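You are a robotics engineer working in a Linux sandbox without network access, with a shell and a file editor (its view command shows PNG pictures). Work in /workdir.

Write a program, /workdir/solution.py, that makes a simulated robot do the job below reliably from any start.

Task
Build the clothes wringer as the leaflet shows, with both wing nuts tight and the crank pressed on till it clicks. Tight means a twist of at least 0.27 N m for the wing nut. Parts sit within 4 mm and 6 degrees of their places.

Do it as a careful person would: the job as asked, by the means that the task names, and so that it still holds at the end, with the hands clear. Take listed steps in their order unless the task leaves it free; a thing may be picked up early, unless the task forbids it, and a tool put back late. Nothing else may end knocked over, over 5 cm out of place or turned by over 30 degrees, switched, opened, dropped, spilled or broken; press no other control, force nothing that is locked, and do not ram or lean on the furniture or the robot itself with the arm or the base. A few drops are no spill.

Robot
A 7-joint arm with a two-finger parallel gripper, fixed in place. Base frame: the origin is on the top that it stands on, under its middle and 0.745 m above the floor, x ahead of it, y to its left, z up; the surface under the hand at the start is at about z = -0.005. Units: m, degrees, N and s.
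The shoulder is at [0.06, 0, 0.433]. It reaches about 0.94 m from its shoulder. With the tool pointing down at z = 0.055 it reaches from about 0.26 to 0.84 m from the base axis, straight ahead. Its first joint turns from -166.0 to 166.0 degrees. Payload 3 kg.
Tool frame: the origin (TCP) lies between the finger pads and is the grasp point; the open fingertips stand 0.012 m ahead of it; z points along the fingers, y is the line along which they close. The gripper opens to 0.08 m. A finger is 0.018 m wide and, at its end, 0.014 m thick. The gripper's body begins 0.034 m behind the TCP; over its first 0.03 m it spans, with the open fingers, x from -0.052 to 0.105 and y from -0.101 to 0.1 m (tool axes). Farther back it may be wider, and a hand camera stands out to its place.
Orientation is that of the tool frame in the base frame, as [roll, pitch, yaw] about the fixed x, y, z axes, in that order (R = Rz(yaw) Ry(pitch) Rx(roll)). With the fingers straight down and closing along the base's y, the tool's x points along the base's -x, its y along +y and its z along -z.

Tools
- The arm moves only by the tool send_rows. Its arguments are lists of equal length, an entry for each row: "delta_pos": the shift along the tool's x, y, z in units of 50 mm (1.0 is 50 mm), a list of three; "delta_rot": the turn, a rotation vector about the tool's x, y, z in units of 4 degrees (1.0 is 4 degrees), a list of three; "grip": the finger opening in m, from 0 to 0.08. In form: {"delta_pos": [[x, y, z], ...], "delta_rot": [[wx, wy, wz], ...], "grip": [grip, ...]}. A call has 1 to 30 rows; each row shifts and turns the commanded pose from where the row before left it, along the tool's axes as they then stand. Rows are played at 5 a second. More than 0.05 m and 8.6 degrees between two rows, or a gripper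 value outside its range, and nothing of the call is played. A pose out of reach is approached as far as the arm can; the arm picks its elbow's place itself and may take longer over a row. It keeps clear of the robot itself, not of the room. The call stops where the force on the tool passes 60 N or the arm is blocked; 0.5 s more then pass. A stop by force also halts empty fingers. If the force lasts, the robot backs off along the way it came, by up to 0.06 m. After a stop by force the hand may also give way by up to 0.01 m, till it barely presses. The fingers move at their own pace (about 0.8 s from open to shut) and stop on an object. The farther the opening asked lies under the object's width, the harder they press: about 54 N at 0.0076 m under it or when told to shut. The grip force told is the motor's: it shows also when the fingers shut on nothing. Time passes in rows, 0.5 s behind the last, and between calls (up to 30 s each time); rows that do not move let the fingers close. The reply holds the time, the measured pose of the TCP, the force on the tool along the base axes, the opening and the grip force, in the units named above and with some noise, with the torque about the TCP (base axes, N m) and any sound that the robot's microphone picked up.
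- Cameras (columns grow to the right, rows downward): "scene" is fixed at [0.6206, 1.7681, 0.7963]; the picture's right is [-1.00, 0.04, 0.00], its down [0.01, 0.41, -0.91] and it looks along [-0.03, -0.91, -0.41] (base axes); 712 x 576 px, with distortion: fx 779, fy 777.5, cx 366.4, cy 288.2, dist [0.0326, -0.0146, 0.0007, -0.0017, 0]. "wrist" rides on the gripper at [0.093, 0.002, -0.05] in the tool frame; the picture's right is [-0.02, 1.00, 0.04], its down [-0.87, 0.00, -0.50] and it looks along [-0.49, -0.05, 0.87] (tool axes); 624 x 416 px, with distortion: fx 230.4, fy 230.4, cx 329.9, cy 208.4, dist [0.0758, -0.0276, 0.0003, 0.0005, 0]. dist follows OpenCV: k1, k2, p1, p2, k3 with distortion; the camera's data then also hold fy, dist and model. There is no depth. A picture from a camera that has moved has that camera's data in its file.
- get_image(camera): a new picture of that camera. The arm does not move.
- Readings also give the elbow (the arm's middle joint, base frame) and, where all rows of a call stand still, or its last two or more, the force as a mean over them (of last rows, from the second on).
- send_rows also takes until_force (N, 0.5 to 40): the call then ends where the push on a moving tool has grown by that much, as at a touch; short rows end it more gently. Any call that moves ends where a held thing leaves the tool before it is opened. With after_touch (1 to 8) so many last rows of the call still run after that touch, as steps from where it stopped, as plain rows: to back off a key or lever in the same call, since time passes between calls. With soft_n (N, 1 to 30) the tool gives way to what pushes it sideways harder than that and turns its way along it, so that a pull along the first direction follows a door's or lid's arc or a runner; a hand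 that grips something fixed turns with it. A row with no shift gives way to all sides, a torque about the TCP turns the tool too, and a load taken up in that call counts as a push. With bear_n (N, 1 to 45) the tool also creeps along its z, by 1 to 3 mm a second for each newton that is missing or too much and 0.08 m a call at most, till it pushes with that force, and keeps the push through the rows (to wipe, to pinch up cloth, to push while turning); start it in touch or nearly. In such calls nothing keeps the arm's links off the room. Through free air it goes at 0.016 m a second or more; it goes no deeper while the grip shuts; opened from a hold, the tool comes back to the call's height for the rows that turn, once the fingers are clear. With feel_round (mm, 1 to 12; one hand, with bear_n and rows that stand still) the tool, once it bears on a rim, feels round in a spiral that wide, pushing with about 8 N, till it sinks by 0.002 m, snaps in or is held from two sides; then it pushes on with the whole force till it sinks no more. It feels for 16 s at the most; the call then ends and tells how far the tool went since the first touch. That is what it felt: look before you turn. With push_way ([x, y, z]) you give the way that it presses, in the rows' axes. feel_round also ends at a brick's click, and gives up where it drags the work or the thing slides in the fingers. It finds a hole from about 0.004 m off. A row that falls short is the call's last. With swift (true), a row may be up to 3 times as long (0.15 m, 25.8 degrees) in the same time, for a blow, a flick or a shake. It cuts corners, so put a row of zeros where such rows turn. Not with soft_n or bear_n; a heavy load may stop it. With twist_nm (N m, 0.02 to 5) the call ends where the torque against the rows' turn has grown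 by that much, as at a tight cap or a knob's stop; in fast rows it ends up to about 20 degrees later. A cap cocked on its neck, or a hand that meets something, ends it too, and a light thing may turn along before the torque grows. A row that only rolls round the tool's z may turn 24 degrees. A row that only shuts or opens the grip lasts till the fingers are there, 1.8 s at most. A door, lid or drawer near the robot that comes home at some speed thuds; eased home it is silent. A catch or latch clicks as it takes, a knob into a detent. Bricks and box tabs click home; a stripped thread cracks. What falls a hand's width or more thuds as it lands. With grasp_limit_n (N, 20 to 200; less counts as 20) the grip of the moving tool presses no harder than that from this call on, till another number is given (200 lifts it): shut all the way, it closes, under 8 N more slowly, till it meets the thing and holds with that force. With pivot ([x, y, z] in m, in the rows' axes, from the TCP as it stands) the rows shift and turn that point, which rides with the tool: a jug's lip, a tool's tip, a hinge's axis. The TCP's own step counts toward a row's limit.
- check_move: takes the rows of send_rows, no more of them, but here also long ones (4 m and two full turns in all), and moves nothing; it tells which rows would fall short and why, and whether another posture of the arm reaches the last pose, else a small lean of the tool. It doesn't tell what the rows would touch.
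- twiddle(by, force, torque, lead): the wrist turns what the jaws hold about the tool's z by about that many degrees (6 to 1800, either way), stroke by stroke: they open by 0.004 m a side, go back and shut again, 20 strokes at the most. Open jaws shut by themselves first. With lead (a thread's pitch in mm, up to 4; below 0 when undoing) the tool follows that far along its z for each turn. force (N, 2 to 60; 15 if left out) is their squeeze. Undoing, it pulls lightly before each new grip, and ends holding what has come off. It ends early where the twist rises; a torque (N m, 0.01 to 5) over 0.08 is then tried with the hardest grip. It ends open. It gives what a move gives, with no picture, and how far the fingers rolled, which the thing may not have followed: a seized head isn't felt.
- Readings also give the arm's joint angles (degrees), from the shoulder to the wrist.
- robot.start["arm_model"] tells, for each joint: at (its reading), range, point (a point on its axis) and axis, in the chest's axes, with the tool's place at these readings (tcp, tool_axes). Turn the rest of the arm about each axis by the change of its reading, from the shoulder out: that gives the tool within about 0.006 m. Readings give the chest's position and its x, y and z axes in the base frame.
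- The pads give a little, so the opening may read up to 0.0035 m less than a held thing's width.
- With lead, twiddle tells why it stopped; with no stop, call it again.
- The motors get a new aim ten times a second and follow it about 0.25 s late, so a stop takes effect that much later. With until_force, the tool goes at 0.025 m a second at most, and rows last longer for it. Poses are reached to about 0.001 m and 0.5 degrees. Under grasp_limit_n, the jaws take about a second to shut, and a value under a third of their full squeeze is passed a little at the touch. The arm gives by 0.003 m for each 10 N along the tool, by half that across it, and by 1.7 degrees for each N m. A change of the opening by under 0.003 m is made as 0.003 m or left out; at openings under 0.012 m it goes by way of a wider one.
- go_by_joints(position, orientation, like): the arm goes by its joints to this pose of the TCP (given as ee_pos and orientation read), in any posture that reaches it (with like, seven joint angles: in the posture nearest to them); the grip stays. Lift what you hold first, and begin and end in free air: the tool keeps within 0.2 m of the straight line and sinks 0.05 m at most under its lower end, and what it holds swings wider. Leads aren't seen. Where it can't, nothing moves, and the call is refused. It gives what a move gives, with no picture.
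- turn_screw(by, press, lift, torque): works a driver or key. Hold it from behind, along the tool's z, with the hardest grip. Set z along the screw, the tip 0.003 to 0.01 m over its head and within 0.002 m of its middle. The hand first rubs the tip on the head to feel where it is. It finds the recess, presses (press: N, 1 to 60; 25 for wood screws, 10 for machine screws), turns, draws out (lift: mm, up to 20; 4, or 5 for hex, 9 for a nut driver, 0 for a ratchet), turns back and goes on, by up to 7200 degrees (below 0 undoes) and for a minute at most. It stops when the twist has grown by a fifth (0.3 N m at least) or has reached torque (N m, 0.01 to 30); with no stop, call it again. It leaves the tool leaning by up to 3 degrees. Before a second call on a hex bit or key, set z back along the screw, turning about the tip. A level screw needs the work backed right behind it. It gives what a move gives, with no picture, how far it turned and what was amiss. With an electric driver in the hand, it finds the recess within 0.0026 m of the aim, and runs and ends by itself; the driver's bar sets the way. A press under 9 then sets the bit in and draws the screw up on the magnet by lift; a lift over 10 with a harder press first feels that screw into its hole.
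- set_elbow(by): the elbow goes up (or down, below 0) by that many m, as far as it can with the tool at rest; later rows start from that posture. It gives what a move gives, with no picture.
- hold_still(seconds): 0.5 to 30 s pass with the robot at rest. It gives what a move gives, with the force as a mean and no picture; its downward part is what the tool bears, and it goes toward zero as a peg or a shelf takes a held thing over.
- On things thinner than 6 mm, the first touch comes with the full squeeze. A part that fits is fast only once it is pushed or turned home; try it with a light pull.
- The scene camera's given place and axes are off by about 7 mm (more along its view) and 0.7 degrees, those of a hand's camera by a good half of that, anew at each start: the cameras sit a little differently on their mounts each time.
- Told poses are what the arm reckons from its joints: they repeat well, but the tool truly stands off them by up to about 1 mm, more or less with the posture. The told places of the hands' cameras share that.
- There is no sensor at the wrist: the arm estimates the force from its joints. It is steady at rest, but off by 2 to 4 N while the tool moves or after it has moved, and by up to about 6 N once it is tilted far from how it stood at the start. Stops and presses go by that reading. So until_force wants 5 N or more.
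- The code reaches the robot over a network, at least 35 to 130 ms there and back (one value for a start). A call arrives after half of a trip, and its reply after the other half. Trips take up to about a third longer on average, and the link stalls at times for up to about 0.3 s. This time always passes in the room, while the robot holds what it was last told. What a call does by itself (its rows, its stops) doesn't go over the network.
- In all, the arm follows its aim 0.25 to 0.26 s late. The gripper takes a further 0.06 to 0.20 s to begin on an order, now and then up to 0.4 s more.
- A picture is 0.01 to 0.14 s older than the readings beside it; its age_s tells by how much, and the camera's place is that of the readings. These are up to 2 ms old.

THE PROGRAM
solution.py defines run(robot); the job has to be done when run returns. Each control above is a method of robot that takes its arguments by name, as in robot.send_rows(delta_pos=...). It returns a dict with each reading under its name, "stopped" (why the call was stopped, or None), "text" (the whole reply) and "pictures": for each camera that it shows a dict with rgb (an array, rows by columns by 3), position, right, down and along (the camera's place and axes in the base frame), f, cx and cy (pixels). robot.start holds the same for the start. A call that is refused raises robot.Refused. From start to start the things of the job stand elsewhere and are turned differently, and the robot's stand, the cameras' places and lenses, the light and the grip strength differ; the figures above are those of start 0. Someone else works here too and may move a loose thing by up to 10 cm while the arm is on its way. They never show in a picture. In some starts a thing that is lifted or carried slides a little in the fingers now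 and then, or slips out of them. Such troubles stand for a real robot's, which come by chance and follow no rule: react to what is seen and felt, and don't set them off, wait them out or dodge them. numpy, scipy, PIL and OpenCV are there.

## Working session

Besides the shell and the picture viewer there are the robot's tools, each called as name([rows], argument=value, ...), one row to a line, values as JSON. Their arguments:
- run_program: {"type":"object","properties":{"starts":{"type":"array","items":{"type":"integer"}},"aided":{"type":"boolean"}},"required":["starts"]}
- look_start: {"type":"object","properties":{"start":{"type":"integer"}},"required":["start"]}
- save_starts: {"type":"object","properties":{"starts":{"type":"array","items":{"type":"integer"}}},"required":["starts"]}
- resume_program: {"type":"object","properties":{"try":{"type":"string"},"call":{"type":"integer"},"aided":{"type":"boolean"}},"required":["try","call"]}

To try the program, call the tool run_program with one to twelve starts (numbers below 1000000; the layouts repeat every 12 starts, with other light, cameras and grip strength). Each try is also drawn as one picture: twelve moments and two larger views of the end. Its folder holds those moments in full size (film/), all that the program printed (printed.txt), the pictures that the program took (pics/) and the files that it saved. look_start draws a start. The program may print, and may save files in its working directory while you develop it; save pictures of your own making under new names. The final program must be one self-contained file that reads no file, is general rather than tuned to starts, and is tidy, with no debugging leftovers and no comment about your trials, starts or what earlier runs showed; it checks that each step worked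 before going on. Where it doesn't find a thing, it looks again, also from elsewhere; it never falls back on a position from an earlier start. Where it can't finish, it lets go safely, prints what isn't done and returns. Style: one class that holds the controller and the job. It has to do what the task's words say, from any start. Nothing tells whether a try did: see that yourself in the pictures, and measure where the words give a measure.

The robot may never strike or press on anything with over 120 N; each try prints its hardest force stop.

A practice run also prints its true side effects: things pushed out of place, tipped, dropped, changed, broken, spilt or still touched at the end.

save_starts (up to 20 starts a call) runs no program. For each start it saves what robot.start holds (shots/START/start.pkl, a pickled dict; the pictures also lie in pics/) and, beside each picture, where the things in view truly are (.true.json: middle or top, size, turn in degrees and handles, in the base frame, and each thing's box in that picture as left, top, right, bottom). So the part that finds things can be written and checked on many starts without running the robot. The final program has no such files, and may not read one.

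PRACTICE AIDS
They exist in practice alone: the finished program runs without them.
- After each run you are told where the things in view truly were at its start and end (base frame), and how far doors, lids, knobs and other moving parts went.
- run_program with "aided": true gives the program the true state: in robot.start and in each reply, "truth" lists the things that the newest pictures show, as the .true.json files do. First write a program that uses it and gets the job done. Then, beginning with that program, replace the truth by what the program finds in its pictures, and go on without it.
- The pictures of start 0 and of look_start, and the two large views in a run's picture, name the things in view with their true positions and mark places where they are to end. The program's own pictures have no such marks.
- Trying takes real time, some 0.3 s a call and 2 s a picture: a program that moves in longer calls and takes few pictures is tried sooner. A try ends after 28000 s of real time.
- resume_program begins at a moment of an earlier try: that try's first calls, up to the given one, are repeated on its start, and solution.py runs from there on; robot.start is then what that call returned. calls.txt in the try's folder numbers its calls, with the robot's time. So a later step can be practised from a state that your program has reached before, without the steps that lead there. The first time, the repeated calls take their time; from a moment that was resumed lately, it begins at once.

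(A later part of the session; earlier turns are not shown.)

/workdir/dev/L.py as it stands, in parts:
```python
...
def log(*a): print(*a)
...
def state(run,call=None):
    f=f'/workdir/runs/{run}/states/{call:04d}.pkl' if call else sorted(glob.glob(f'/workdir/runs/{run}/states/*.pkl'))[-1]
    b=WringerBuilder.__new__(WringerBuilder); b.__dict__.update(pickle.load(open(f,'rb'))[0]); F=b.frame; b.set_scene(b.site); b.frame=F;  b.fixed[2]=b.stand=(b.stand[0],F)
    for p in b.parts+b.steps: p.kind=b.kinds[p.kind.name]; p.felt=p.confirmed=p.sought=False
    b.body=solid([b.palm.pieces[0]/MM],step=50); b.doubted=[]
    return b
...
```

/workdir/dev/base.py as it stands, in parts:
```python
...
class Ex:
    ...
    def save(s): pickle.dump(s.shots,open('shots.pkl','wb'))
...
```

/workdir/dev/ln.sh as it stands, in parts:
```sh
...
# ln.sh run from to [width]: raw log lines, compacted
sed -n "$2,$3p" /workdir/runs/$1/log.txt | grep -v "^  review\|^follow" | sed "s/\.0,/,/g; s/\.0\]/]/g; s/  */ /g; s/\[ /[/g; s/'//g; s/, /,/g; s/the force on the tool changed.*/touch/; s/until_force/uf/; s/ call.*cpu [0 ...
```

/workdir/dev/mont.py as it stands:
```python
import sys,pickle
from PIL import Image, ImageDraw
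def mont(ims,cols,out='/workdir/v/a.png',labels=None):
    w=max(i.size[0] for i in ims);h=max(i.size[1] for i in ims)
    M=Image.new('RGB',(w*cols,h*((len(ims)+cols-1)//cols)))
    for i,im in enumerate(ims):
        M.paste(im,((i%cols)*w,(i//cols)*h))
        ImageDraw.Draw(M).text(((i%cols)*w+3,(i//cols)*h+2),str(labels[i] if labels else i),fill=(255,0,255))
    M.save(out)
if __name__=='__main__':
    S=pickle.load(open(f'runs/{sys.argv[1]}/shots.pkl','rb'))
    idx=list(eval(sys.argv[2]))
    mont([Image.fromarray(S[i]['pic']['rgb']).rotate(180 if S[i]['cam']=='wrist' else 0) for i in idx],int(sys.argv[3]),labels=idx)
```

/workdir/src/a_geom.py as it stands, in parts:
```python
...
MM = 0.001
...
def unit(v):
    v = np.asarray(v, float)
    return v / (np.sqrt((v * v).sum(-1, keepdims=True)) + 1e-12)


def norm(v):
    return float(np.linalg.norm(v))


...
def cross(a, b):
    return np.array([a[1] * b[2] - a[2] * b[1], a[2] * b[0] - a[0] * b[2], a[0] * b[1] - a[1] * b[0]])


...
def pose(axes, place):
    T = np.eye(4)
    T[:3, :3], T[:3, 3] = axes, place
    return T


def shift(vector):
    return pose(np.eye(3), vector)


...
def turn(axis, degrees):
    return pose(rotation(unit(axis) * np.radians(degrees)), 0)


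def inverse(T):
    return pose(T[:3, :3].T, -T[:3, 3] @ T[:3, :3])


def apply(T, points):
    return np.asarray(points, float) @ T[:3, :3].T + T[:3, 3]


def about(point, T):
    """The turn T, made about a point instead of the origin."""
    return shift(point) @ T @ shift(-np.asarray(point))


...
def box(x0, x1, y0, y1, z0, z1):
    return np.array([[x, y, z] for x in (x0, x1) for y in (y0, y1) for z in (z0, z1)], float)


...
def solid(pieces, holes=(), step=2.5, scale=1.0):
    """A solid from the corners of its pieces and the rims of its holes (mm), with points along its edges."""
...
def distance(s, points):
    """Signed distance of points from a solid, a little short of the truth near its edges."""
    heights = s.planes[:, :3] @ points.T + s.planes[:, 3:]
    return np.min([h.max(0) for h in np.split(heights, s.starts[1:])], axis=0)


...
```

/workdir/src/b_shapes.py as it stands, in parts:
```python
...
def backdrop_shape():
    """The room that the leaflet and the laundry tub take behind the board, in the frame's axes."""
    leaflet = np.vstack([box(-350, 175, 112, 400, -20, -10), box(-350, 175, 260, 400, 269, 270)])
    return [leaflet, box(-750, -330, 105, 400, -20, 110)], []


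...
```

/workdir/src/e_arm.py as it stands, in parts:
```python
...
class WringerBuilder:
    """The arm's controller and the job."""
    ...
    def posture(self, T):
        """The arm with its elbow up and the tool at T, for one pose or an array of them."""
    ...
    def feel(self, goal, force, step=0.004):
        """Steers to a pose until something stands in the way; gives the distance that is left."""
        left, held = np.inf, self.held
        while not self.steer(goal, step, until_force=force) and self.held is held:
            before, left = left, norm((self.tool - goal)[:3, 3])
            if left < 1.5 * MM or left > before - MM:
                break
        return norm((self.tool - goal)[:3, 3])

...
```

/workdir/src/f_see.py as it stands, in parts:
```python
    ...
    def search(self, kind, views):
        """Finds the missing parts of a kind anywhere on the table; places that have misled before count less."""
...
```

```bash
cd /workdir; awk '/== CHECK 9 /{f=1} f' runs/052_start311/log.txt | grep -v "review\|shot" | sed -n 1,62p | sed -e 's/stopped in row/ST/; s/the force on the tool//; s/\.0,/,/g; s/until_force/uf/' | cut -c1-165; grep -n "def pinches" -A32 src/b_tkinds.py | cut -d- -f2-; grep -n "def bar_shape" -A10 src/b_shapes.py; grep -n '"bar"' -A4 src/b_tkinds.py
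```

```text
== CHECK 9 call 212 real 883 cpu 100 sim 420.3
plan bar moves 2 cost 21.2 at [-408.   -20.7    0.6] up [ 0.  -0.3  1. ] l23 h82 > l28 h8 drop 0 w39 G[ 30.5 -11.7  23.8] PINCH
travel [-394.4   38.1   85.1] [220, 110] False
  play 30  at [-393.1   38.1   83.4] err [-1.   0.7 -1.8] 0.15 [1, 0.4, -0.7] open 0.051 q [13, 78, -32, 49, 36, 61, 119.0] 
travel [-399.3    8.4   62.2] [90, 69] False
  play 6  at [-399.7    9.1   63.2] err [-0.1 -0.7  1.1] 0.15 [-1.8, -0.5, 1.6] open 0.051 q [7, 76, -18, 56, 51, 44, 101.0] 
inspect bar 0.81 (0.59, 0.8, 0.06) moved [1.  0.6 0.7] 0.7 TRUE[-0.1 -0.5  0.9] tilt 15
  play 2  at [-400.     6.9   49.6] err [ 0.1 -0.1 -0.7] 0.16 [-1.2, -1.5, 1.7] open 0.051 q [6, 79, -17, 52, 51, 45, 103.0] 
  play 8 {'uf': 9} at [-399.6    7.7   31.9] err [-0.1 -0.4  0.2] 0.2 [-0.1, -1.7, 1.8] open 0.051 q [5, 82, -17, 48, 50, 45, 103.0] 
  play 2 {'uf': 9} at [-400.     7.5   27.9] err [ 0.3 -0.9  0.1] 0.26 [-0.8, -1.8, 1.6] open 0.051 q [5, 83, -17, 47, 50, 45, 103.0] 
  play 17 {'uf': 5} at [-399.1    7.2   22.2] err [ 0.1 -0.7  1.3] 0.27 [-0.5, -2.4, 5.2] open 0.051 q [5, 84, -17, 46, 50, 45, 103.0] 
  play 2 {'grasp_limit_n': 30} at [-399.8    7.1   24.9] err [ 0.7 -1.   4. ] 0.29 [1.9, -2.9, 8.0] open 0.0395 q [5, 84, -17, 46, 50, 45, 104.0] 
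took bar width 39.4 39.5 [ 1.  -0.4 -2.9] 25.7
  play 6  at [-398.6    6.8   41.7] err [-0.1  0.  -4.2] 0.28 [-0.1, -0.5, 3.8] open 0.0169 q [6, 80, -17, 51, 50, 45, 103.0] ST 5: the held thing left the tool; the
ASKEW bar 0.0164 0.0395
travel [ -67.7 -186.1   60.3] [163, 150] False
  play 30  at [-361.5  -16.7  155.6] err [  76.4 -161.2    7. ] 135.67 [-1.5, -0.4, 1.7] open 0.0 q [12, 58, -16, 74, 42, 40, 74.0] ST 11: the held thing left the to
DROPPED bar 0.0 0.0164
travel [-326.6    9.2  199.6] [162, 206] False
  play 9  at [-326.7    9.1  199.2] err [ 0.1  0.  -0.4] 0.3 [-0.3, 0.7, 0.9] open 0.0798 q [24, 55, -32, 76, 30, 58, 112.0] 
travel [-326.6    9.2  199.6] [206, 206] False
  play 16  at [-326.5    9.   199.6] err [0.  0.2 0. ] 0.32 [-0.4, 1, 0.3] open 0.0798 q [12, 51, -14, 76, 13, 55, 20.0] 
travel [-326.6    9.2  199.6] [206, 206] False
  play 14  at [-327.     8.9  199.6] err [0.5 0.  0. ] 0.23 [2.5, 0.7, 0.3] open 0.0798 q [3, 50, -1, 77, 1, 53, -54.0] 
travel [-326.6    9.2  199.6] [206, 206] False
  play 14  at [-326.5    9.   199.1] err [ 0.   0.2 -0.5] 0.21 [1.7, -0.8, 1.2] open 0.0798 q [-8, 51, 14, 76, -14, 54, -126.0] 
SEEK bar 4 [(np.float64(0.88), array([-484.5,  -52.8,   16.3])), (np.float64(0.56), array([-345.6, -281.6,   15.1])), (np.float64(0.43), array([-604.7,   35.8,   20.
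travel [-345.6   35.9  155.8] [206, 162] False
  play 3  at [-345.7   36.1  155.6] err [-0.1 -0.2 -0.2] 0.21 [0.6, -0.1, 1.6] open 0.0798 q [-10, 55, 13, 75, -14, 51, -129.0] 
travel [-345.6   35.9  155.8] [162, 162] False
  play 14  at [-346.1   35.5  156.2] err [0.6 0.  0.4] 0.26 [0.9, -0.5, -0.3] open 0.0798 q [1, 54, -2, 76, 2, 50, -57.0] 
travel [-345.6   35.9  155.8] [162, 162] False
  play 14  at [-345.7   35.9  155.7] err [ 0.  -0.1 -0.1] 0.23 [0.5, -0.1, -0.3] open 0.0798 q [11, 55, -15, 76, 16, 51, 16.0] 
EXAMINE bar 3
inspect bar 0.91 (0.68, 0.96, 0.05) moved [0. 0. 0.] 0.0 TRUE[ 0.3  0.2 -1.1] tilt 138
NO PLAN bar
DRAG bar [-30.  52.   0.]
travel [-453.2   -8.7   61.7] [190, 118] False
  play 30  at [-452.7   -8.5  111. ] err [-0.5  0.2 -0.7] 0.36 [2.5, 4.3, -0.8] open 0.0 q [3, 75, -9, 55, -38, 20, -114.0] 
  play 1  at [-452.6   -8.6  111.4] err [-0.5  0.3 -0.3] 0.27 [2.5, 4.3, -0.7] open 0.0 q [3, 75, -9, 55, -38, 20, -114.0] 
  play 16 {'uf': 10} at [-453.5   -8.8   61.7] err [-0.1  0.2 -0.2] 0.24 [2.1, 2, -0.5] open 0.0 q [2, 86, -9, 43, -36, 21, -115.0] 
  play 21 {'uf': 6} at [-453.5   -8.4   44.5] err [ 0.  -0.1 -0.4] 0.27 [1.3, 3, -0.4] open 0.0 q [1, 91, -8, 35, -35, 24, -118.0] 
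  play 3  at [-454.6   -8.9   41.8] err [ 1.2 -0.4  2.9] 0.21 [2.5, 3.4, 0.8] open 0.0 q [1, 95, -7, 28, -33, 26, -120.0] 
  play 17 {'uf': 25} at [-399.6  -34.1   38.5] err [ 0.3 -0.3 -0.4] 0.27 [2.9, 2.8, 0.1] open 0.0 q [9, 81, -14, 55, -41, 17, -102.0] 
  play 7  at [-399.8  -33.9   68.2] err [ 0.4 -0.6 -0.7] 0.37 [1.3, 3.2, -0.4] open 0.0 q [10, 75, -14, 61, -42, 16, -102.0] 
travel [-331.5   15.8  199.6] [110, 206] False
  play 11  at [-332.    14.9  199.8] err [0.9 0.4 0.2] 0.16 [-0.3, 2, -0.1] open 0.0801 q [-10, 51, 16, 76, -15, 55, -126.0] 
travel [-331.5   15.8  199.6] [206, 206] False
  play 13  at [-332.1   15.7  199.5] err [ 0.6 -0.3 -0.1] 0.16 [-0.1, -1.1, -0.1] open 0.0801 q [-0, 50, 2, 76, -2, 54, -53.0] 
travel [-331.5   15.8  199.6] [206, 206] False
  play 14  at [-331.7   15.4  198.8] err [ 0.4  0.2 -0.8] 0.18 [2.4, 0.1, 1.8] open 0.0801 q [11, 51, -13, 76, 13, 55, 20.0] 
travel [-331.5   15.8  199.6] [206, 206] False
  play 16  at [-331.5   15.5  199.2] err [ 0.2  0.2 -0.4] 0.2 [0.7, -0.7, 0.1] open 0.0801 q [22, 54, -29, 75, 28, 58, 113.0] 
SEEK bar 4 [(np.float64(0.87), array([-484.9,  -53.2,   16.8])), (np.float64(0.49), array([-358.5, -281.7,   14.9])), (np.float64(0.41), array([-592.2,   14.2,   24.
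travel [-345.5   35.8  156.2] [206, 163] False
  play 16  at [-345.4   35.9  156.8] err [-0.2 -0.1  0.5] 0.24 [2.3, 1, 0.8] open 0.0801 q [9, 55, -12, 75, 13, 51, 18.0] 
travel [-345.5   35.8  156.2] [163, 163] False
  play 14  at [-345.6   36.   156.4] err [-0.1 -0.3  0.1] 0.32 [0.7, 1.8, 0.7] open 0.0801 q [-2, 54, 2, 76, -3, 51, -55.0] 
travel [-345.5   35.8  156.2] [163, 163] False
  play 14  at [-345.6   35.6  156.3] err [0.1 0.1 0. ] 0.37 [1.5, -0.7, 1.2] open 0.0801 q [-12, 56, 16, 75, -18, 52, -127.0] 
EXAMINE bar 3
inspect bar 0.9 (0.67, 0.95, 0.06) moved [-0.3 -0.4  0.3] 0.3 TRUE[ 0.4 -0.6 -0.3] tilt 138
141:def pinches(s, T):
    """Ways to pinch a part from above however it lies, deepest first. It may turn between the pads."""
    points, found = apply(T, s.points), []
    flat = np.ptp(points[:, 2]) < 6 * MM
    for heading in range(0, 360, 15):
        for aside in (0, 5, -5):
            over = shift(points.mean(0)) @ turn(EZ, heading) @ turn(EY, 180) @ at_mm(aside, 0, 0)
            x, y, _ = apply(inverse(over), points).T
            low, high = (end(y[np.abs(x) < 10 * MM]) for end in (np.min, np.max))
            beside = [x[beyond] for beyond in (y < low - MM, y > high + MM) if beyond.any()]
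            wedged = any(sides.min() < 0 < sides.max() for sides in beside)
            if high - low > 0.066 or wedged:
                continue
            middle = inverse(T) @ over @ shift(EY * (low + high) / 2)
            found += [Record(G=(G := middle @ turn(EY, pitch) @ at_mm(0, 0, -depth)), H=G, width=high - low,
                             cost=(depth / 7) ** 3 + abs(aside) / 5 + len(beside) + (abs(pitch) > 40),
                             fits=False, firm=False, grounded=flat and depth > 10)
                      for pitch in (0, 20, -20, 38, -38, 50, -50) for depth in (5, 7.5, 10, 12.5)]
    return sorted(found, key=lambda grasp: grasp.cost)


def lookalikes(kind, T):
    """The poses in which a part looks as it does at T; a round one that lies is turned with its x about down."""
    if not kind.tube and "roller" not in kind.name:
        return [T] if kind.name == "crank" else [T, T @ turn(EZ, 180)]
    flip = about(kind.solid.middle, turn(EX, 180))
    if abs(T[2, 2]) > 0.7:
        return [(T if T[2, 2] > 0 else T @ flip) @ turn(EZ, a) for a in range(0, 360, 15)]
    T = T @ turn(EZ, np.degrees(np.arctan2(-T[2, 1], -T[2, 0])))
    ends = [T] if kind.name == "drive roller" else [T, T @ flip]
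    return [P @ turn(EZ, a) for P in ends for a in (0, 10, -10, 20, -20)]


66:def bar_shape():
67-    holes = [(circle(4.0, z, s * POST_X, -s * STUD_Y, 12), n) for s in SIDES for z, n in ((BAR_THICK, EZ), (0, -EZ))]
68-    handle = np.vstack([box(-46.5, 46.5, -8.1, 8.1, BAR_THICK, 26.5), box(-44.5, 44.5, -6.1, 6.1, 28.4, 28.5)])
69-    return [box(-120.5, 120.5, -27.6, 27.6, 0, BAR_THICK), handle], holes
70-
71-
72-def nut_shape():
73-    wing = [(6.86, 2.54), (16.82, 8.75), (18.87, 19.9), (11.72, 20.66), (6.86, 12.05)]
74-    hub, holes = tube_shape(7.46, 4.1, 12.54)
75-    return hub + [np.array([[s * x, y, z] for x, z in wing for y in (-1.45, 1.45)]) for s in SIDES], holes
76-
12:        "bar": (1, "brown", bar_shape(), [upright, (EY, 360), (unit([0, 0.61, 0.79]), 360)]),
13-        "drive roller": (1, "pale", roller_shape(DRIVE_END), [(EX, 360)]),
14-        "shelf": (1, "wood", shelf_shape(), [upright, (EY, 180)]),
15-        "fork": (2, "red", fork_shape(), [upright, (EX, 360), (EY, 360), (EZ, 180)]),
16-        "guide": (2, "yellow", tube_shape(10.43, 3.9, 22.8), [still, on_side]),
--
99:    elif name == "bar":
100-        for x in (0, 18, -18, 34, -34):
101-            add((x, 0, 22), EY, -EZ, 16.2, [6.5, 9], steep, abs(x) / 25)
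102-            for roll in (10, -10):
103-                add((x, 0, 22), EY, -EZ, 17.2, [9, 11, 13], steep, 2.5 + abs(x) / 25, roll, True, fits=False)
```

```bash
cd /workdir; for r in runs/0{42,44,47,48,49,51,52}_start*; do awk -v r=${r#runs/} '/== CHECK 9 /{f=1} /== CHECK 1[08] /{f=0} f&&/^plan bar.*PINCH/{p=1; s=$0; sub(/plan bar moves [0-9] cost /,"",s); sub(/PINCH/,"",s); printf "%s %s", r, s; next} p&&/^took/{printf " took %s",$5} p&&/^(ASKEW|DROPPED)/{printf " %s %s",$1,$3} p&&/^(plan|NO PLAN)/{s=$0; sub(/plan bar moves/,"",s); sub(/ l-?[0-9]+ h.*/,"",s); print " =>" s; p=0}' $r/log.txt; done | sed 's/  */ /g; s/_start/_/' | cut -c1-220
```

```text
042_48 19.0 at [-421.5 -129.1 -1.5] up [0. 0.2 1. ] l26 h280 > l28 h28 drop 0 w40 G[-31. 11.8 23.8] took 39.8 ASKEW 0.0168 => 1 cost 5.2 at [-101.6 -174.8 0.1] up [-0. -0. 1.]
042_50 18.8 at [-427.5 -37.5 -3.9] up [-0. -0.2 1. ] l24 h90 > l28 h210 drop 0 w40 G[ 31.3 -11.9 23.9] took 40.3 ASKEW 0.0171 => 1 cost 5.2 at [-102.8 -179.6 0.4] up [ 0. -0. 1.]
042_51 18.8 at [-416.7 -143.1 -0.9] up [0. 0.3 1. ] l26 h279 > l28 h16 drop 0 w40 G[-31.3 11.9 23.9] took 42.6 => 1 cost 5.3 at [-101.1 -181.9 -0.5] up [0. 0. 1.]
042_52 18.7 at [-421.4 -78.5 3.5] up [0. 0.3 1. ] l14 h279 > l18 h187 drop 0 w41 G[-29.3 11.9 23.1] took 44.0 DROPPED 0.0 => 1 cost 5.8 at [-301.4 -60.5 11.1] up [0. 0.4 0.9]
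042_55 21.7 at [-443. -6.8 -3. ] up [-0. -0. 1.] l20 h137 > l23 h7 drop 0 w39 G[-26.9 -13. 26.1] => 2 cost 19.8 at [-443.4 -6.1 -3.8] up [-0. 0. 1.]
042_57 17.8 at [-435.5 -42.1 -0.3] up [-0.1 0. 1. ] l16 h141 > l18 h331 drop 0 w41 G[-28.7 -11.7 23. ] took 37.4 ASKEW 0.0177 => 1 cost 5.1 at [ -21.7 -190.3 0.1] up [-0. 0. 1.]
042_59 21.5 at [-416.2 -19.1 -2.6] up [ 0. -0.2 1. ] l23 h86 > l28 h8 drop 0 w39 G[ 14.7 -11.7 23.8] took 42.6 => 1 cost 5.1 at [ -98.7 -177.7 -0.5] up [0. 0. 1.]
044_60 19.0 at [-422.1 -129.5 -1.6] up [0. 0.2 1. ] l26 h279 > l28 h28 drop 0 w40 G[-31. 11.8 23.8] took 41.6 => 1 cost 5.2 at [-100.2 -180.4 -0.5] up [0. 0. 1.]
044_62 18.8 at [-426.7 -38. -3.8] up [-0. -0.2 1. ] l24 h90 > l28 h210 drop 0 w40 G[ 31.3 -11.9 23.9] took 38.6 ASKEW 0.0169 => 1 cost 5.2 at [-103.1 -175.6 0.1] up [ 0. -0. 1.]
044_63 18.8 at [-415.5 -143.5 0.1] up [0. 0.3 1. ] l26 h279 > l28 h16 drop 0 w40 G[-31.3 11.9 23.9] took 42.8 => 1 cost 5.3 at [-101. -181.9 -0.5] up [0. 0. 1.]
044_64 18.7 at [-421.9 -78.3 1.4] up [0. 0.3 1. ] l14 h279 > l18 h187 drop 0 w42 G[-29.4 11.9 23.1] took 39.8 => 1 cost 5.1 at [-270.5 -62.4 -0.5] up [0. 0. 1.]
044_67 21.6 at [-443.2 -6.8 -2.6] up [-0. -0. 1.] l20 h137 > l23 h7 drop 0 w39 G[-26.9 -13. 26. ] took 39.4 => 1 cost 5.2 at [ -96.7 -174. -0.5] up [0. 0. 1.]
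044_69 17.8 at [-434.9 -41.6 -0.7] up [-0.1 0. 1. ] l16 h141 > l18 h331 drop 0 w41 G[-28.6 -11.7 23. ] took 37.5 ASKEW 0.0177 => 1 cost 5.1 at [ -22.1 -190.6 0.3] up [-0. -0. 1.]
049_203 21.0 at [-408.2 -21.1 -0.2] up [ 0. -0.3 1. ] l23 h82 > l28 h8 drop 0 w39 G[ 30.5 -11.7 23.8] took 42.0 => 1 cost 5.1 at [ -98.8 -177.8 -0.5] up [0. 0. 1.]
049_204 19.0 at [-423.2 -129.4 -3.1] up [0. 0.1 1. ] l26 h279 > l28 h28 drop 0 w40 G[-31. 11.8 23.8] took 42.2 => 1 cost 5.2 at [-100.2 -180.3 -0.5] up [0. 0. 1.]
049_206 18.8 at [-427.1 -37.3 -4.3] up [-0. -0.2 1. ] l24 h91 > l28 h210 drop 0 w40 G[ 31.3 -11.8 23.9] took 38.2 ASKEW 0.0171 => 1 cost 5.2 at [-103.9 -176.1 0.2] up [0. 0. 1.]
049_207 18.8 at [-416.3 -143.9 -0. ] up [0. 0.3 1. ] l26 h279 > l28 h16 drop 0 w40 G[-31.3 11.9 23.9] took 42.5 => 1 cost 5.3 at [-101.2 -182.1 -0.5] up [0. 0. 1.]
049_211 19.6 at [-442.9 -7. -3.3] up [0. 0. 1.] l15 h318 > l18 h188 drop 0 w39 G[26.9 11.3 22.7] took 35.3 ASKEW 0.0165 => 1 cost 5.2 at [ -93.8 -180. 0.1] up [0. 0. 1.]
049_84 19.0 at [-420.5 -129.4 -1.8] up [0. 0.2 1. ] l26 h280 > l28 h28 drop 0 w40 G[-31. 11.8 23.8] took 42.1 => 1 cost 5.2 at [-100.1 -180.1 -0.5] up [0. 0. 1.]
049_91 21.7 at [-442.8 -7. -2.8] up [-0. -0. 1.] l20 h137 > l23 h7 drop 0 w39 G[-26.9 -13. 26.1] => 2 cost 20.0 at [-442.6 -7.1 -3.7] up [-0. -0. 1.]
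051_302 18.8 at [-427. -37.2 -3.2] up [-0. -0.2 1. ] l24 h91 > l28 h210 drop 0 w40 G[ 31.3 -11.9 23.9] took 40.5 => 1 cost 5.2 at [-101.2 -182.1 -0.5] up [0. 0. 1.]
051_303 18.8 at [-416.7 -143.3 -0.6] up [0. 0.3 1. ] l26 h279 > l28 h16 drop 0 w40 G[-31.3 11.9 23.9] took 42.8 => 1 cost 5.3 at [-101.1 -181.9 -0.5] up [0. 0. 1.]
051_304 18.7 at [-422.5 -78.3 1.7] up [0. 0.2 1. ] l14 h278 > l18 h186 drop 0 w42 G[-29.4 11.9 23.1] took 40.3 ASKEW 0.0177 => 1 cost 5.1 at [-270. -66.9 0.4] up [0. 0. 1.]
051_307 20.2 at [-443.3 -6.8 -3.6] up [0. 0. 1.] l24 h317 > l28 h276 drop 0 w39 G[29.9 11.5 23.7] took 38.8 => 1 cost 5.8 at [271.4 -58.2 -0.5] up [0. 0. 1.]
051_309 17.9 at [-435.5 -42. -0.8] up [-0.1 0. 1. ] l16 h141 > l18 h331 drop 0 w41 G[-28.7 -11.7 23. ] took 41.4 => 1 cost 5.1 at [ -20.4 -183.9 -0.5] up [0. 0. 1.]
051_311 21.2 at [-407.9 -20.6 0.5] up [ 0. -0.3 1. ] l23 h82 > l28 h8 drop 0 w39 G[ 30.5 -11.7 23.8] took 39.8 ASKEW 0.0164 => 1 cost 5.1 at [ -98.6 -184.5 -0.2] up [0. 0. 1.]
052_307 20.0 at [-443.2 -6.9 -3.4] up [0. 0. 1.] l16 h318 > l18 h188 drop 0 w39 G[26.9 11.3 22.7] took 38.8 => 1 cost 5.5 at [ -96.9 -174.5 -0.5] up [0. 0. 1.]
052_309 17.9 at [-435.5 -42. -0.4] up [-0.1 0. 1. ] l16 h141 > l18 h331 drop 0 w41 G[-28.7 -11.7 23. ] took 40.9 => 1 cost 5.1 at [ -20.4 -183.9 -0.5] up [0. 0. 1.]
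052_311 21.2 at [-408. -20.7 0.6] up [ 0. -0.3 1. ] l23 h82 > l28 h8 drop 0 w39 G[ 30.5 -11.7 23.8] took 39.5 ASKEW 0.0164 DROPPED 0.0 =>NO PLAN bar
052_312 18.9 at [-422. -129.3 -2.4] up [0. 0.2 1. ] l26 h279 > l28 h28 drop 0 w40 G[-31. 11.8 23.8] took 42.3 => 1 cost 5.2 at [-100.1 -180.1 -0.5] up [0. 0. 1.]
052_314 18.8 at [-427.4 -37.4 -3.5] up [-0. -0.2 1. ] l24 h91 > l28 h210 drop 0 w40 G[ 31.3 -11.9 23.9] took 40.5 ASKEW 0.017 => 1 cost 5.2 at [-102.3 -177.2 0.5] up [ 0. -0. 1.]
052_315 18.8 at [-415.7 -143.5 0.1] up [0. 0.3 1. ] l26 h279 > l28 h16 drop 0 w40 G[-31.3 11.9 23.9] took 37.8 ASKEW 0.0176 => 1 cost 5.3 at [ -96.7 -172.7 -0.3] up [ 0. -0. 1.]
052_316 18.7 at [-422.3 -78.2 1.9] up [0. 0.3 1. ] l26 h278 > l28 h188 drop 0 w42 G[-32.3 12.1 24.1] took 38.9 ASKEW 0.0175 => 1 cost 5.1 at [ -83.6 -195.5 0.1] up [-0. 0. 1.]
```

```bash
cd /workdir; sed -n 60,110p src/b_tkinds.py; sed -n 1,25p src/f_see.py; cd dev; cat > e2.py <<'E'
exec(open('/workdir/dev/L.py').read())
b=state('052_start313',551); st=pickle.load(open('/workdir/shots/1/start.pkl','rb')); m=st['arm_model']
print(np.round(m['range']).tolist())
def fk(q):
    T=np.eye(4); out=[]
    for a,p,ax,qq in zip(m['at'],m['point'],m['axis'],q):
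        out.append((apply(T,np.array(p))+st['chest position'],T[:3,:3]@np.array(ax)))
        T=T@about(np.array(p),turn(np.array(ax),qq-a))
    return out,apply(T,np.array(m['tcp']))+st['chest position']
F=inverse(b.frame)
for q in ([3,13,-2,132,1,35,40],[-9,37,34,119,-36,35,-134],[-4,51,31,110,-48,32,-151],[16,57,5,92,-120,-2,-72],[22,56,9,82,-10,43,4]):
    o,t=fk(q); print(q,'tcp',(apply(F,t)/MM).round(),'wrist',(apply(F,o[4][0])/MM).round(),'ax5',F[:3,:3]@o[4][1],'ax6',F[:3,:3]@o[5][1],'elbow',(apply(F,o[3][0])/MM).round())
E
python e2.py
```

```text
            corner = 8.7 / scale * np.sign(lean) * (tipped @ level)
            add(lowest - corner, closing, tipped @ down, width, [12], [0], cost, fits=False, grounded=True, **traits)

    steep, slanted = (0, 8, -8, 16, -16, 24, -24, 31, -31), (38, -38, 45, -45, 52, -52, 60, -60)
    across = (75, -75, 90, -90, 110, -110)
    if name == "pan":
        for x in (0, 16, -16, 24, -24, 32, -32):
            add((x, 0, 15), EY, -EZ, 53.6, [6.5], steep[:3], abs(x) / 50)
        add((0, 0, 6), EY, EZ, 53.6, [6.5], steep, 2, fits=False)
        for side in SIDES:
            add((74, 0, 10.4), side * EY, -EZ, 53.6, [8], slanted + (135, -135, 149, -149), 2, fits=False)
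            add((0, -20, 10.4), side * EZ, EY, 20.8, [3], steep[:5], 2, fits=False)
    elif "roller" in name:
        for z in (0, 14, -14, 26, -26):
            for side in SIDES:
                add((0, 0, z), side * EY, EX, 2 * ROLLER_RADIUS, [3], steep, abs(z) / 50)
    elif name == "fork":
        for y in (0, 11, -11):
            add((0, y, 54), EX, -EZ, 23.6, [4, 7], steep, abs(y) / 40)
        add((0, 0, 48), EX, -EZ, 23.6, [4], slanted, 0.5)
        add((0, 0, 48), EY, -EZ, 39.6, [4, 6], slanted, 1)
        for closing, width in ((EX, 23.6), (EY, 39.6)):
            add((0, 0, 30), closing, -EZ, width, [5], across, 1, fits=False)
            add((0, 0, 12), closing, -EZ, width, [4], (128, -128, 135, -135, 142, -142, 180), 1, fits=False)
    elif name == "block":
        for y in (0, 6, -6, 11, -11):
            add((0, y, 9), EX, -EZ, 23.6, [5, 8], steep if y else steep + slanted, abs(y) / 40)
        add((0, 0, 8), EY, -EZ, 39.6, [5, 7], steep + slanted, 3)
        for closing, width in ((EX, 23.6), (EY, 39.6)):
            add((0, 0, 7), closing, -EZ, width, [6], across + (135, -135, 160, -160), 1, fits=False)
    elif name in ("spring", "guide"):
        width, depths = (15, [4, 7, 10, 12]) if name == "spring" else (20.9, [3, 7.5, 10])
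        add((0, 0, 14), EY, -EZ, width, depths, steep + slanted)
        add((0, 0, 11), EY, -EZ, width, [7], across[:4], 1, fits=False)
        add((0, 0, 11), EZ, EX, 20.7 if name == "spring" else 22.8, [7], steep[:1], 3, fits=False)
    elif name == "washer":
        add((0, 0, 1.5), EY, -EZ, 21.2, [8, 9.5], steep[:3])
        add((0, 0, 1.5), EY, -EZ, 21.2, [12.5], steep[:1], 2, grounded=True)
        add_by_tips(EZ * 3, 1.5, EY, -EZ, 21.2, (10, -10, 20, -20, 30, -30), 3)
    elif name == "bar":
        for x in (0, 18, -18, 34, -34):
            add((x, 0, 22), EY, -EZ, 16.2, [6.5, 9], steep, abs(x) / 25)
            for roll in (10, -10):
                add((x, 0, 22), EY, -EZ, 17.2, [9, 11, 13], steep, 2.5 + abs(x) / 25, roll, True, fits=False)
            for roll in (14, -14, 20, -20, 25, -25):
                _, closing, up = turn(EX, roll)[:3, :3].T
                edge = np.array([x, -27.6 * np.sign(roll), 17.5 * abs(closing[2]) / scale + 0.7])
                reach = (np.array([x, 8.1 * np.sign(roll), 26.5]) - edge) @ closing
                add_by_tips(edge + closing * reach / 2, 0, closing, -up, abs(reach), (0, 12, -12, 24, -24),
                            abs(roll) / 3, firm=False)
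        for side in SIDES:

    # ------------------------------------------------------------ finding things

    def spot(self, x, y, z):
        """A pose in the axes that the frame had at first, from mm at the kit's nominal size."""
        return self.site @ shift(np.array([x, y, z]) * self.scale * MM)

    def set_scene(self, frame):
        """Builds the solids of the kit and of all that stands round the frame."""
        self.frame = self.site = frame
        self.kinds = kit(self.scale, self.hand)
        self.stand = (solid(*frame_shape(), step=4, scale=self.scale), frame)
        self.rests = (solid(*rests_shape(), step=4, scale=self.scale), frame)
        self.board = (solid([box(*BOARD_X, *BOARD_Y, -40, BOARD_TOP)], step=50, scale=self.scale), frame)
        self.table = (solid([box(-900, 900, -900, 900, -90, TABLE_TOP)], step=900, scale=self.scale), frame)
        self.fixed = [self.table, self.board, self.stand, self.rests, (solid(*robot_shape(0), step=15), np.eye(4)),
                      (solid(*backdrop_shape(), step=15), frame)]
        self.ground = [self.board, self.rests]
        self.keep_out = (solid(*robot_shape(18), step=15), np.eye(4))
        self.floors = frame[2, 3] + np.array([TABLE_TOP, BOARD_TOP, BATTEN_TOP]) * self.scale * MM

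    def approach_frame(self, attempt):
        """Goes over the frame, as the scene camera or, failing that, a look round shows it; gives a view from there."""
        def over(place):
            heading = np.degrees(np.arctan2(place[1], place[0])) - 90
[[-164.0, 164.0], [-99.0, 99.0], [-164.0, 164.0], [6.0, 174.0], [-164.0, 164.0], [-33.0, 179.0], [-209.0, 119.0]]
[3, 13, -2, 132, 1, 35, 40] tcp [ -5.   1. 241.] wrist [ 53.  67. 448.] ax5 [-0.38 -0.43 -0.82] ax6 [ 0.75 -0.66  0.  ] elbow [241. 285. 715.]
[-9, 37, 34, 119, -36, 35, -134] tcp [ 187. -151.  150.] wrist [173. -66. 358.] ax5 [ 0.09 -0.56 -0.82] ax6 [0.99 0.16 0.  ] elbow [178. 211. 637.]
[-4, 51, 31, 110, -48, 32, -151] tcp [ 210. -178.   70.] wrist [182. -92. 276.] ax5 [ 0.17 -0.51 -0.84] ax6 [ 0.95  0.32 -0.  ] elbow [161. 168. 569.]
[16, 57, 5, 92, -120, -2, -72] tcp [ 191. -234.   51.] wrist [ 127. -137.  243.] ax5 [-0.14 -0.5  -0.85] ax6 [-0.15  0.86 -0.48] elbow [211. 119. 529.]
[22, 56, 9, 82, -10, 43, 4] tcp [ 189. -296.  101.] wrist [ 197. -209.  308.] ax5 [-0.07 -0.68 -0.73] ax6 [ 0.99 -0.12  0.01] elbow [247. 108. 535.]
```

```bash
cd /workdir/dev; cat > e2.py <<'E'
exec(open('/workdir/dev/L.py').read())
import re
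st=pickle.load(open('/workdir/shots/1/start.pkl','rb')); m=st['arm_model']
def fk(q):
    T=np.eye(4); out=[]
    for a,p,ax,qq in list(zip(m['at'],m['point'],m['axis'],q))[:6]:
        out.append((apply(T,np.array(p))+st['chest position'],T[:3,:3]@np.array(ax)))
        T=T@about(np.array(p),turn(np.array(ax),qq-a))
    return out
fr=solid([box(-125,125,-30,30,0,175)],step=50); bk=solid(*backdrop_shape(),step=50)
for r in sorted(glob.glob('/workdir/runs/0[45][129]_start*')):
    fs=sorted(glob.glob(r+'/states/*.pkl'))
    if not fs or not os.path.exists(r+'/log.txt'): continue
    F=inverse(pickle.load(open(fs[0],'rb'))[0]['site']); step=-1; worst={}
    for l in open(r+'/log.txt'):
        if l.startswith('== CHECK'): step=int(l.split()[2])
        k=re.search(r' q (\[.*?\])',l)
        if not k or not l.startswith('  play'): continue
        q=eval(k[1]); o=fk(q); c=apply(F,o[4][0]+o[5][1]*.075)
        for nme,d in (('frame',distance(fr,c[None])[0]),('back',distance(bk,c[None])[0]),('table',c[2])):
            d=d/MM-55
            if d<25 and d<worst.get((step,nme),(99,))[0]: worst[step,nme]=(int(d),int(q[4]),int(q[5]))
    if worst: print(r[14:],worst)
E
timeout 550 python e2.py | cut -c1-200; grep -n "def backdrop_shape" -A8 ../src/b_shapes.py; grep -n "^FREE_AIR\|^def rod\|^def circle" -A2 ../src/*.py | cut -c1-170; head -20 ../src/a_geom.py
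```

```text
042_start48 {(0, 'frame'): (23, 5, 12), (3, 'frame'): (6, -7, 44), (4, 'frame'): (4, -7, 42), (9, 'frame'): (6, -39, 37), (17, 'frame'): (13, -23, 46)}
042_start49 {(3, 'frame'): (4, 32, 29), (4, 'frame'): (16, -17, 61), (16, 'frame'): (-7, -61, -25)}
042_start50 {(0, 'frame'): (21, 18, 13), (3, 'frame'): (-1, 3, 37), (4, 'frame'): (2, -2, 36), (9, 'frame'): (11, -52, 42), (11, 'frame'): (5, -58, 48), (17, 'frame'): (22, -50, 32)}
042_start51 {(2, 'back'): (21, -44, -26), (4, 'frame'): (4, 11, 30)}
042_start52 {(0, 'frame'): (21, 28, 16), (3, 'frame'): (0, 10, 39), (4, 'frame'): (7, 8, 40), (9, 'frame'): (23, -19, 63)}
042_start53 {(0, 'frame'): (4, 17, 13), (3, 'frame'): (2, 2, 45), (4, 'frame'): (3, -2, 44)}
042_start54 {(3, 'frame'): (0, -13, 36), (4, 'frame'): (2, -16, 35)}
042_start55 {(0, 'frame'): (18, 6, 15), (4, 'frame'): (21, 12, 38)}
042_start56 {(0, 'frame'): (16, -14, 14), (3, 'frame'): (10, -37, 66), (4, 'frame'): (14, -31, 52)}
042_start57 {(3, 'frame'): (17, 23, 54), (4, 'frame'): (2, 25, 44), (5, 'back'): (22, -51, -1)}
042_start58 {(3, 'frame'): (6, -55, 65), (4, 'frame'): (21, -51, 58), (12, 'frame'): (-10, -93, 45), (13, 'frame'): (18, -17, 24)}
042_start59 {(0, 'frame'): (9, -52, 46), (3, 'frame'): (0, -30, 52), (4, 'frame'): (19, -28, 60)}
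049_start202 {(0, 'frame'): (22, 15, 13), (3, 'frame'): (4, 10, 37), (4, 'frame'): (11, 10, 46)}
049_start203 {(0, 'frame'): (-1, -53, 41), (3, 'frame'): (0, -25, 51), (4, 'frame'): (18, -24, 59), (6, 'frame'): (23, -97, 3)}
049_start204 {(0, 'frame'): (16, 7, 11), (3, 'frame'): (6, -7, 44), (4, 'frame'): (4, -6, 42), (9, 'frame'): (15, -34, 36), (17, 'frame'): (18, -48, 55)}
049_start205 {(0, 'frame'): (12, 28, 17), (3, 'frame'): (9, 34, 30), (4, 'frame'): (22, -17, 59), (16, 'frame'): (-17, -69, -19)}
049_start206 {(0, 'frame'): (20, 21, 13), (3, 'frame'): (16, 20, 38), (4, 'frame'): (17, 17, 37), (9, 'frame'): (22, -33, 34)}
049_start207 {(0, 'frame'): (24, 22, 7), (2, 'back'): (23, -21, -22)}
049_start209 {(0, 'frame'): (11, 6, 27), (3, 'frame'): (5, 16, 47), (4, 'frame'): (18, 18, 55)}
049_start210 {(3, 'frame'): (3, -26, 38), (4, 'frame'): (4, -26, 38), (12, 'frame'): (5, -20, 30)}
049_start211 {(0, 'frame'): (18, -10, 15), (4, 'frame'): (0, -14, 37), (9, 'frame'): (22, -33, 34), (12, 'frame'): (10, -39, 29), (17, 'frame'): (18, -63, 34)}
049_start84 {(0, 'frame'): (21, 24, 13), (3, 'frame'): (1, 9, 44), (4, 'frame'): (1, 8, 42)}
049_start85 {(0, 'frame'): (11, 11, 14), (3, 'frame'): (-20, -38, 42), (4, 'frame'): (2, -33, 52), (16, 'frame'): (-32, -118, 12)}
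049_start91 {(0, 'frame'): (21, 3, 15), (4, 'frame'): (20, 10, 37)}
051_start150 {(0, 'frame'): (22, -24, 13), (3, 'frame'): (5, -42, 43), (4, 'frame'): (10, -44, 44), (13, 'frame'): (0, -40, 24)}
051_start301 {(0, 'frame'): (24, 13, 22), (3, 'frame'): (-23, -19, 39), (4, 'frame'): (-3, -15, 48)}
051_start302 {(3, 'frame'): (-2, -5, 37), (4, 'frame'): (6, -7, 36), (9, 'frame'): (9, -60, 46)}
051_start303 {(0, 'frame'): (23, 28, 9)}
051_start304 {(0, 'frame'): (7, 42, 14), (3, 'frame'): (8, 27, 42), (4, 'frame'): (17, 27, 51), (9, 'frame'): (5, -5, 34)}
051_start305 {(0, 'frame'): (6, 41, 18), (3, 'frame'): (4, 15, 47), (4, 'frame'): (18, 17, 56)}
051_start306 {(0, 'frame'): (22, 13, 11), (3, 'frame'): (1, -15, 36), (4, 'frame'): (0, -18, 36)}
051_start307 {(0, 'frame'): (23, -44, 23), (2, 'frame'): (17, -5, 17), (4, 'frame'): (21, -45, 58), (9, 'frame'): (18, -65, 41)}
051_start308 {(0, 'frame'): (-9, -49, 29), (3, 'frame'): (24, -8, 58), (4, 'frame'): (17, 0, 47)}
051_start309 {(3, 'frame'): (10, 10, 53), (4, 'frame'): (5, -4, 43), (9, 'frame'): (22, -16, 35)}
051_start310 {(0, 'frame'): (15, -53, 22), (3, 'frame'): (1, -75, 59), (4, 'frame'): (11, -76, 64), (9, 'back'): (23, -72, 39), (12, 'frame'): (-9, -87, 37)}
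051_start311 {(0, 'frame'): (-1, -54, 39), (3, 'frame'): (-5, -26, 51), (4, 'frame'): (22, -22, 58)}
052_start150 {(0, 'frame'): (22, -23, 13), (3, 'frame'): (5, -42, 43), (4, 'frame'): (12, -42, 43), (12, 'frame'): (20, -22, 22), (13, 'frame'): (-4, -43, 25)}
052_start307 {(0, 'frame'): (21, -44, 22), (2, 'frame'): (17, -11, 26), (4, 'frame'): (16, -38, 55), (9, 'frame'): (24, -32, 33)}
052_start309 {(0, 'frame'): (18, 25, 18), (3, 'frame'): (5, 2, 53), (4, 'frame'): (7, 1, 43), (9, 'frame'): (22, -19, 34)}
052_start311 {(0, 'frame'): (1, -52, 40), (3, 'frame'): (-1, -24, 51), (4, 'frame'): (22, -22, 58), (9, 'frame'): (22, -42, 16)}
052_start312 {(0, 'frame'): (21, 37, 16), (3, 'frame'): (8, 19, 46), (4, 'frame'): (10, 17, 43), (17, 'frame'): (17, -50, 57)}
052_start313 {(0, 'frame'): (10, -2, 15), (3, 'frame'): (6, 31, 35), (4, 'frame'): (16, -12, 59), (16, 'frame'): (-12, -120, -2)}
052_start314 {(0, 'frame'): (-4, -49, 24), (3, 'frame'): (3, -28, 40), (4, 'frame'): (5, -29, 40), (9, 'frame'): (4, -61, 46), (17, 'frame'): (24, -54, 34)}
052_start315 {(0, 'frame'): (23, -16, 7), (4, 'frame'): (13, 13, 32), (17, 'frame'): (21, -28, 23)}
052_start316 {(0, 'frame'): (21, -6, 14), (3, 'frame'): (5, -27, 41)}
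052_start317 {(0, 'frame'): (9, -49, 38), (3, 'frame'): (2, -28, 50), (4, 'frame'): (14, -22, 57)}
052_start320 {(0, 'frame'): (23, 32, 17), (4, 'frame'): (13, 19, 49)}
052_start322 {(0, 'frame'): (23, 23, 14), (3, 'frame'): (10, 17, 38), (4, 'frame'): (6, 14, 37), (17, 'frame'): (14, -5, 23)}
116:def backdrop_shape():
117-    """The room that the leaflet and the laundry tub take behind the board, in the frame's axes."""
118-    leaflet = np.vstack([box(-350, 175, 112, 400, -20, -10), box(-350, 175, 260, 400, 269, 270)])
119-    return [leaflet, box(-750, -330, 105, 400, -20, 110)], []
120-
121-
122-def pad_marks(opening):
123-    """Points and directions along the sharp edges of the black finger pads, in tool axes."""
124-    lines = np.array([[(-8.3, 1.5, -6.0), (-8.3, 7, -6.0)], [(-7, 8.35, -6.0), (7, 8.35, -6.0)],
../src/a_geom.py:14:FREE_AIR = 14 * MM  # the room that the hand keeps when it moves quickly
../src/a_geom.py-15-SEEN = 0.27  # the share of its edges that the pictures must bear out for a part to count as there
../src/a_geom.py-16-TIGHT = 0.52  # the twist that a wing nut gets (N m), well over the 0.27 asked for
--
../src/a_geom.py:113:def circle(radius, z, x=0.0, y=0.0, sides=20):
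../src/a_geom.py-114-    a = (np.arange(sides) + 0.5) * 2 * np.pi / sides
../src/a_geom.py-115-    r = radius * (1 + 2.5 / sides ** 2)
--
../src/a_geom.py:119:def rod(radius, z0, z1, x=0.0, y=0.0, sides=20):
../src/a_geom.py-120-    return np.vstack([circle(radius, z, x, y, sides) for z in (z0, z1)])
../src/a_geom.py-121-
"""Builds the hand clothes wringer from its kit, step by step as its leaflet shows."""
from types import SimpleNamespace as Record

import cv2
import numpy as np
from scipy import ndimage
from scipy.sparse import csr_matrix
from scipy.sparse.csgraph import dijkstra
from scipy.spatial import ConvexHull
from scipy.spatial.transform import Rotation

MM = 0.001
LET_GO = 5 * MM  # how much wider than a part the fingers open to let it go
FREE_AIR = 14 * MM  # the room that the hand keeps when it moves quickly
SEEN = 0.27  # the share of its edges that the pictures must bear out for a part to count as there
TIGHT = 0.52  # the twist that a wing nut gets (N m), well over the 0.27 asked for
EX, EY, EZ = np.eye(3)
LEVEL = (np.eye(3), (20, 20, 0.1, 0.02, 0.02, 20))  # the freedom of a thing that slides on a level top
```

```bash
cd /workdir/dev; cat > e3.py <<'E'
exec(open('/workdir/dev/L.py').read())
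import re
st=pickle.load(open('/workdir/shots/1/start.pkl','rb')); m=st['arm_model']; b=WringerBuilder(Record(start=st))
T0=pose(np.array(m['tool_axes']).T,np.array(m['tcp']))
def fk(q):
    T=np.eye(4); out=[]
    for a,p,ax,qq in zip(m['at'],m['point'],m['axis'],q):
        out.append((apply(T,np.array(p))+st['chest position'],T[:3,:3]@np.array(ax)))
        T=T@about(np.array(p),turn(np.array(ax),qq-a))
    return out,shift(st['chest position'])@T@T0
R=[]
for r in sorted(glob.glob('/workdir/runs/0[45][1294]_start*')):
    if not os.path.exists(r+'/log.txt'): continue
    for l in open(r+'/log.txt'):
        k=re.search(r' q (\[.*?\])',l)
        if not k or not l.startswith('  play') or not ('grasp_limit' in l or "force': 7" in l): continue
        q=eval(k[1]); o,T=fk(q); a=b.posture(T); z=T[:3,2]; kn=T[:3,3]-z*b.wrist_back
        u,v=a.wrist-kn,o[4][0]-kn
        R.append((a.bend,np.degrees(np.arcsin(a.aside)),np.degrees(np.arctan2(np.cross(u,v)@z,u@v)),unit(np.cross(z,v))@o[5][1]))
R=np.array(R); print(len(R),'ax6 sign',R[:,3].mean())
for b0,b1 in ((-30,-10),(-10,5),(5,15),(15,25),(25,40),(40,60),(60,130)):
    print(b0,b1,end=': ')
    for a0,a1 in ((-90,-20),(-20,-8),(-8,-2),(-2,2),(2,8),(8,20),(20,90)):
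        s=R[(R[:,0]>=b0)&(R[:,0]<b1)&(R[:,1]>=a0)&(R[:,1]<a1),2]
        print(f'[{a0}:{a1}] n{len(s)} {s.min():.0f}..{s.max():.0f}' if len(s) else '-',end=' | ')
    print()
E
timeout 550 python e3.py | cut -c1-230
```

```text
4242 ax6 sign 1.0000089980508124
-30 -10: [-90:-20] n6 -72..63 | [-20:-8] n5 -22..43 | [-8:-2] n6 -93..-14 | [-2:2] n4 -91..-44 | [2:8] n5 -49..-1 | [8:20] n2 -39..-36 | [20:90] n5 9..60 | 
-10 5: [-90:-20] n23 -54..60 | [-20:-8] n20 -66..49 | [-8:-2] n7 -52..-5 | [-2:2] n86 -60..59 | [2:8] n9 -28..25 | [8:20] n11 -45..55 | [20:90] n6 -20..56 | 
5 15: [-90:-20] n41 -51..7 | [-20:-8] n28 -48..34 | [-8:-2] n27 -46..21 | [-2:2] n316 -56..44 | [2:8] n48 -51..31 | [8:20] n26 -33..37 | [20:90] n10 -23..36 | 
15 25: [-90:-20] n14 -47..22 | [-20:-8] n96 -49..42 | [-8:-2] n95 -49..35 | [-2:2] n1430 -50..46 | [2:8] n59 -52..46 | [8:20] n42 -41..35 | [20:90] n10 -26..25 | 
25 40: [-90:-20] n15 -39..5 | [-20:-8] n68 -46..29 | [-8:-2] n188 -36..30 | [-2:2] n540 -40..37 | [2:8] n113 -34..35 | [8:20] n50 -35..38 | [20:90] n28 -15..25 | 
40 60: [-90:-20] n44 -30..14 | [-20:-8] n142 -39..25 | [-8:-2] n94 -35..25 | [-2:2] n110 -33..28 | [2:8] n44 -29..21 | [8:20] n63 -26..33 | [20:90] n32 -15..32 | 
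60 130: [-90:-20] n27 -26..5 | [-20:-8] n91 -29..15 | [-8:-2] n31 -25..21 | [-2:2] n34 -22..16 | [2:8] n47 -23..8 | [8:20] n32 -29..18 | [20:90] n12 -12..24 | 
```

```bash
cd /workdir/dev; python - <<'E'
t=open('e3.py').read().split("R=np.array(R)")[0].replace("unit(np.cross(z,v))@o[5][1]))","a.roll,norm(kn[:2]),*T[:3].ravel(),*(o[4][0]+o[5][1]*.075)))")
open('e3.py','w').write(t+"np.save('/tmp/sw.npy',np.array(R))\n")
E
timeout 500 python e3.py; python - <<'E'
import numpy as np
R=np.load('/tmp/sw.npy'); b,a,s,r,d=R[:,:5].T
for b0,b1 in ((-30,-10),(-10,5),(5,15),(15,25),(25,40),(40,60),(60,130)):
    k=(b>=b0)&(b<b1); X=np.c_[r[k],a[k],np.ones(k.sum())]; c=np.linalg.lstsq(X,s[k],rcond=None)[0]; e=s[k]-X@c
    print(b0,b1,k.sum(),c.round(2),'rms',e.std().round(1),'p95',np.percentile(abs(e),95).round(),'max',abs(e).max().round())
E
```

```text
-30 -10 33 [  0.32   0.36 -22.09] rms 27.5 p95 49.0 max 81.0
-10 5 162 [  0.17   0.45 -14.46] rms 20.6 p95 35.0 max 67.0
5 15 496 [  0.12   0.34 -11.65] rms 20.3 p95 41.0 max 50.0
15 25 1746 [ 0.09  0.44 -5.7 ] rms 18.4 p95 35.0 max 58.0
25 40 1002 [ 0.11  0.58 -4.96] rms 13.4 p95 25.0 max 47.0
40 60 529 [ 0.12  0.45 -2.61] rms 12.6 p95 24.0 max 36.0
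60 130 274 [ 0.06  0.34 -4.2 ] rms 8.4 p95 16.0 max 25.0
```

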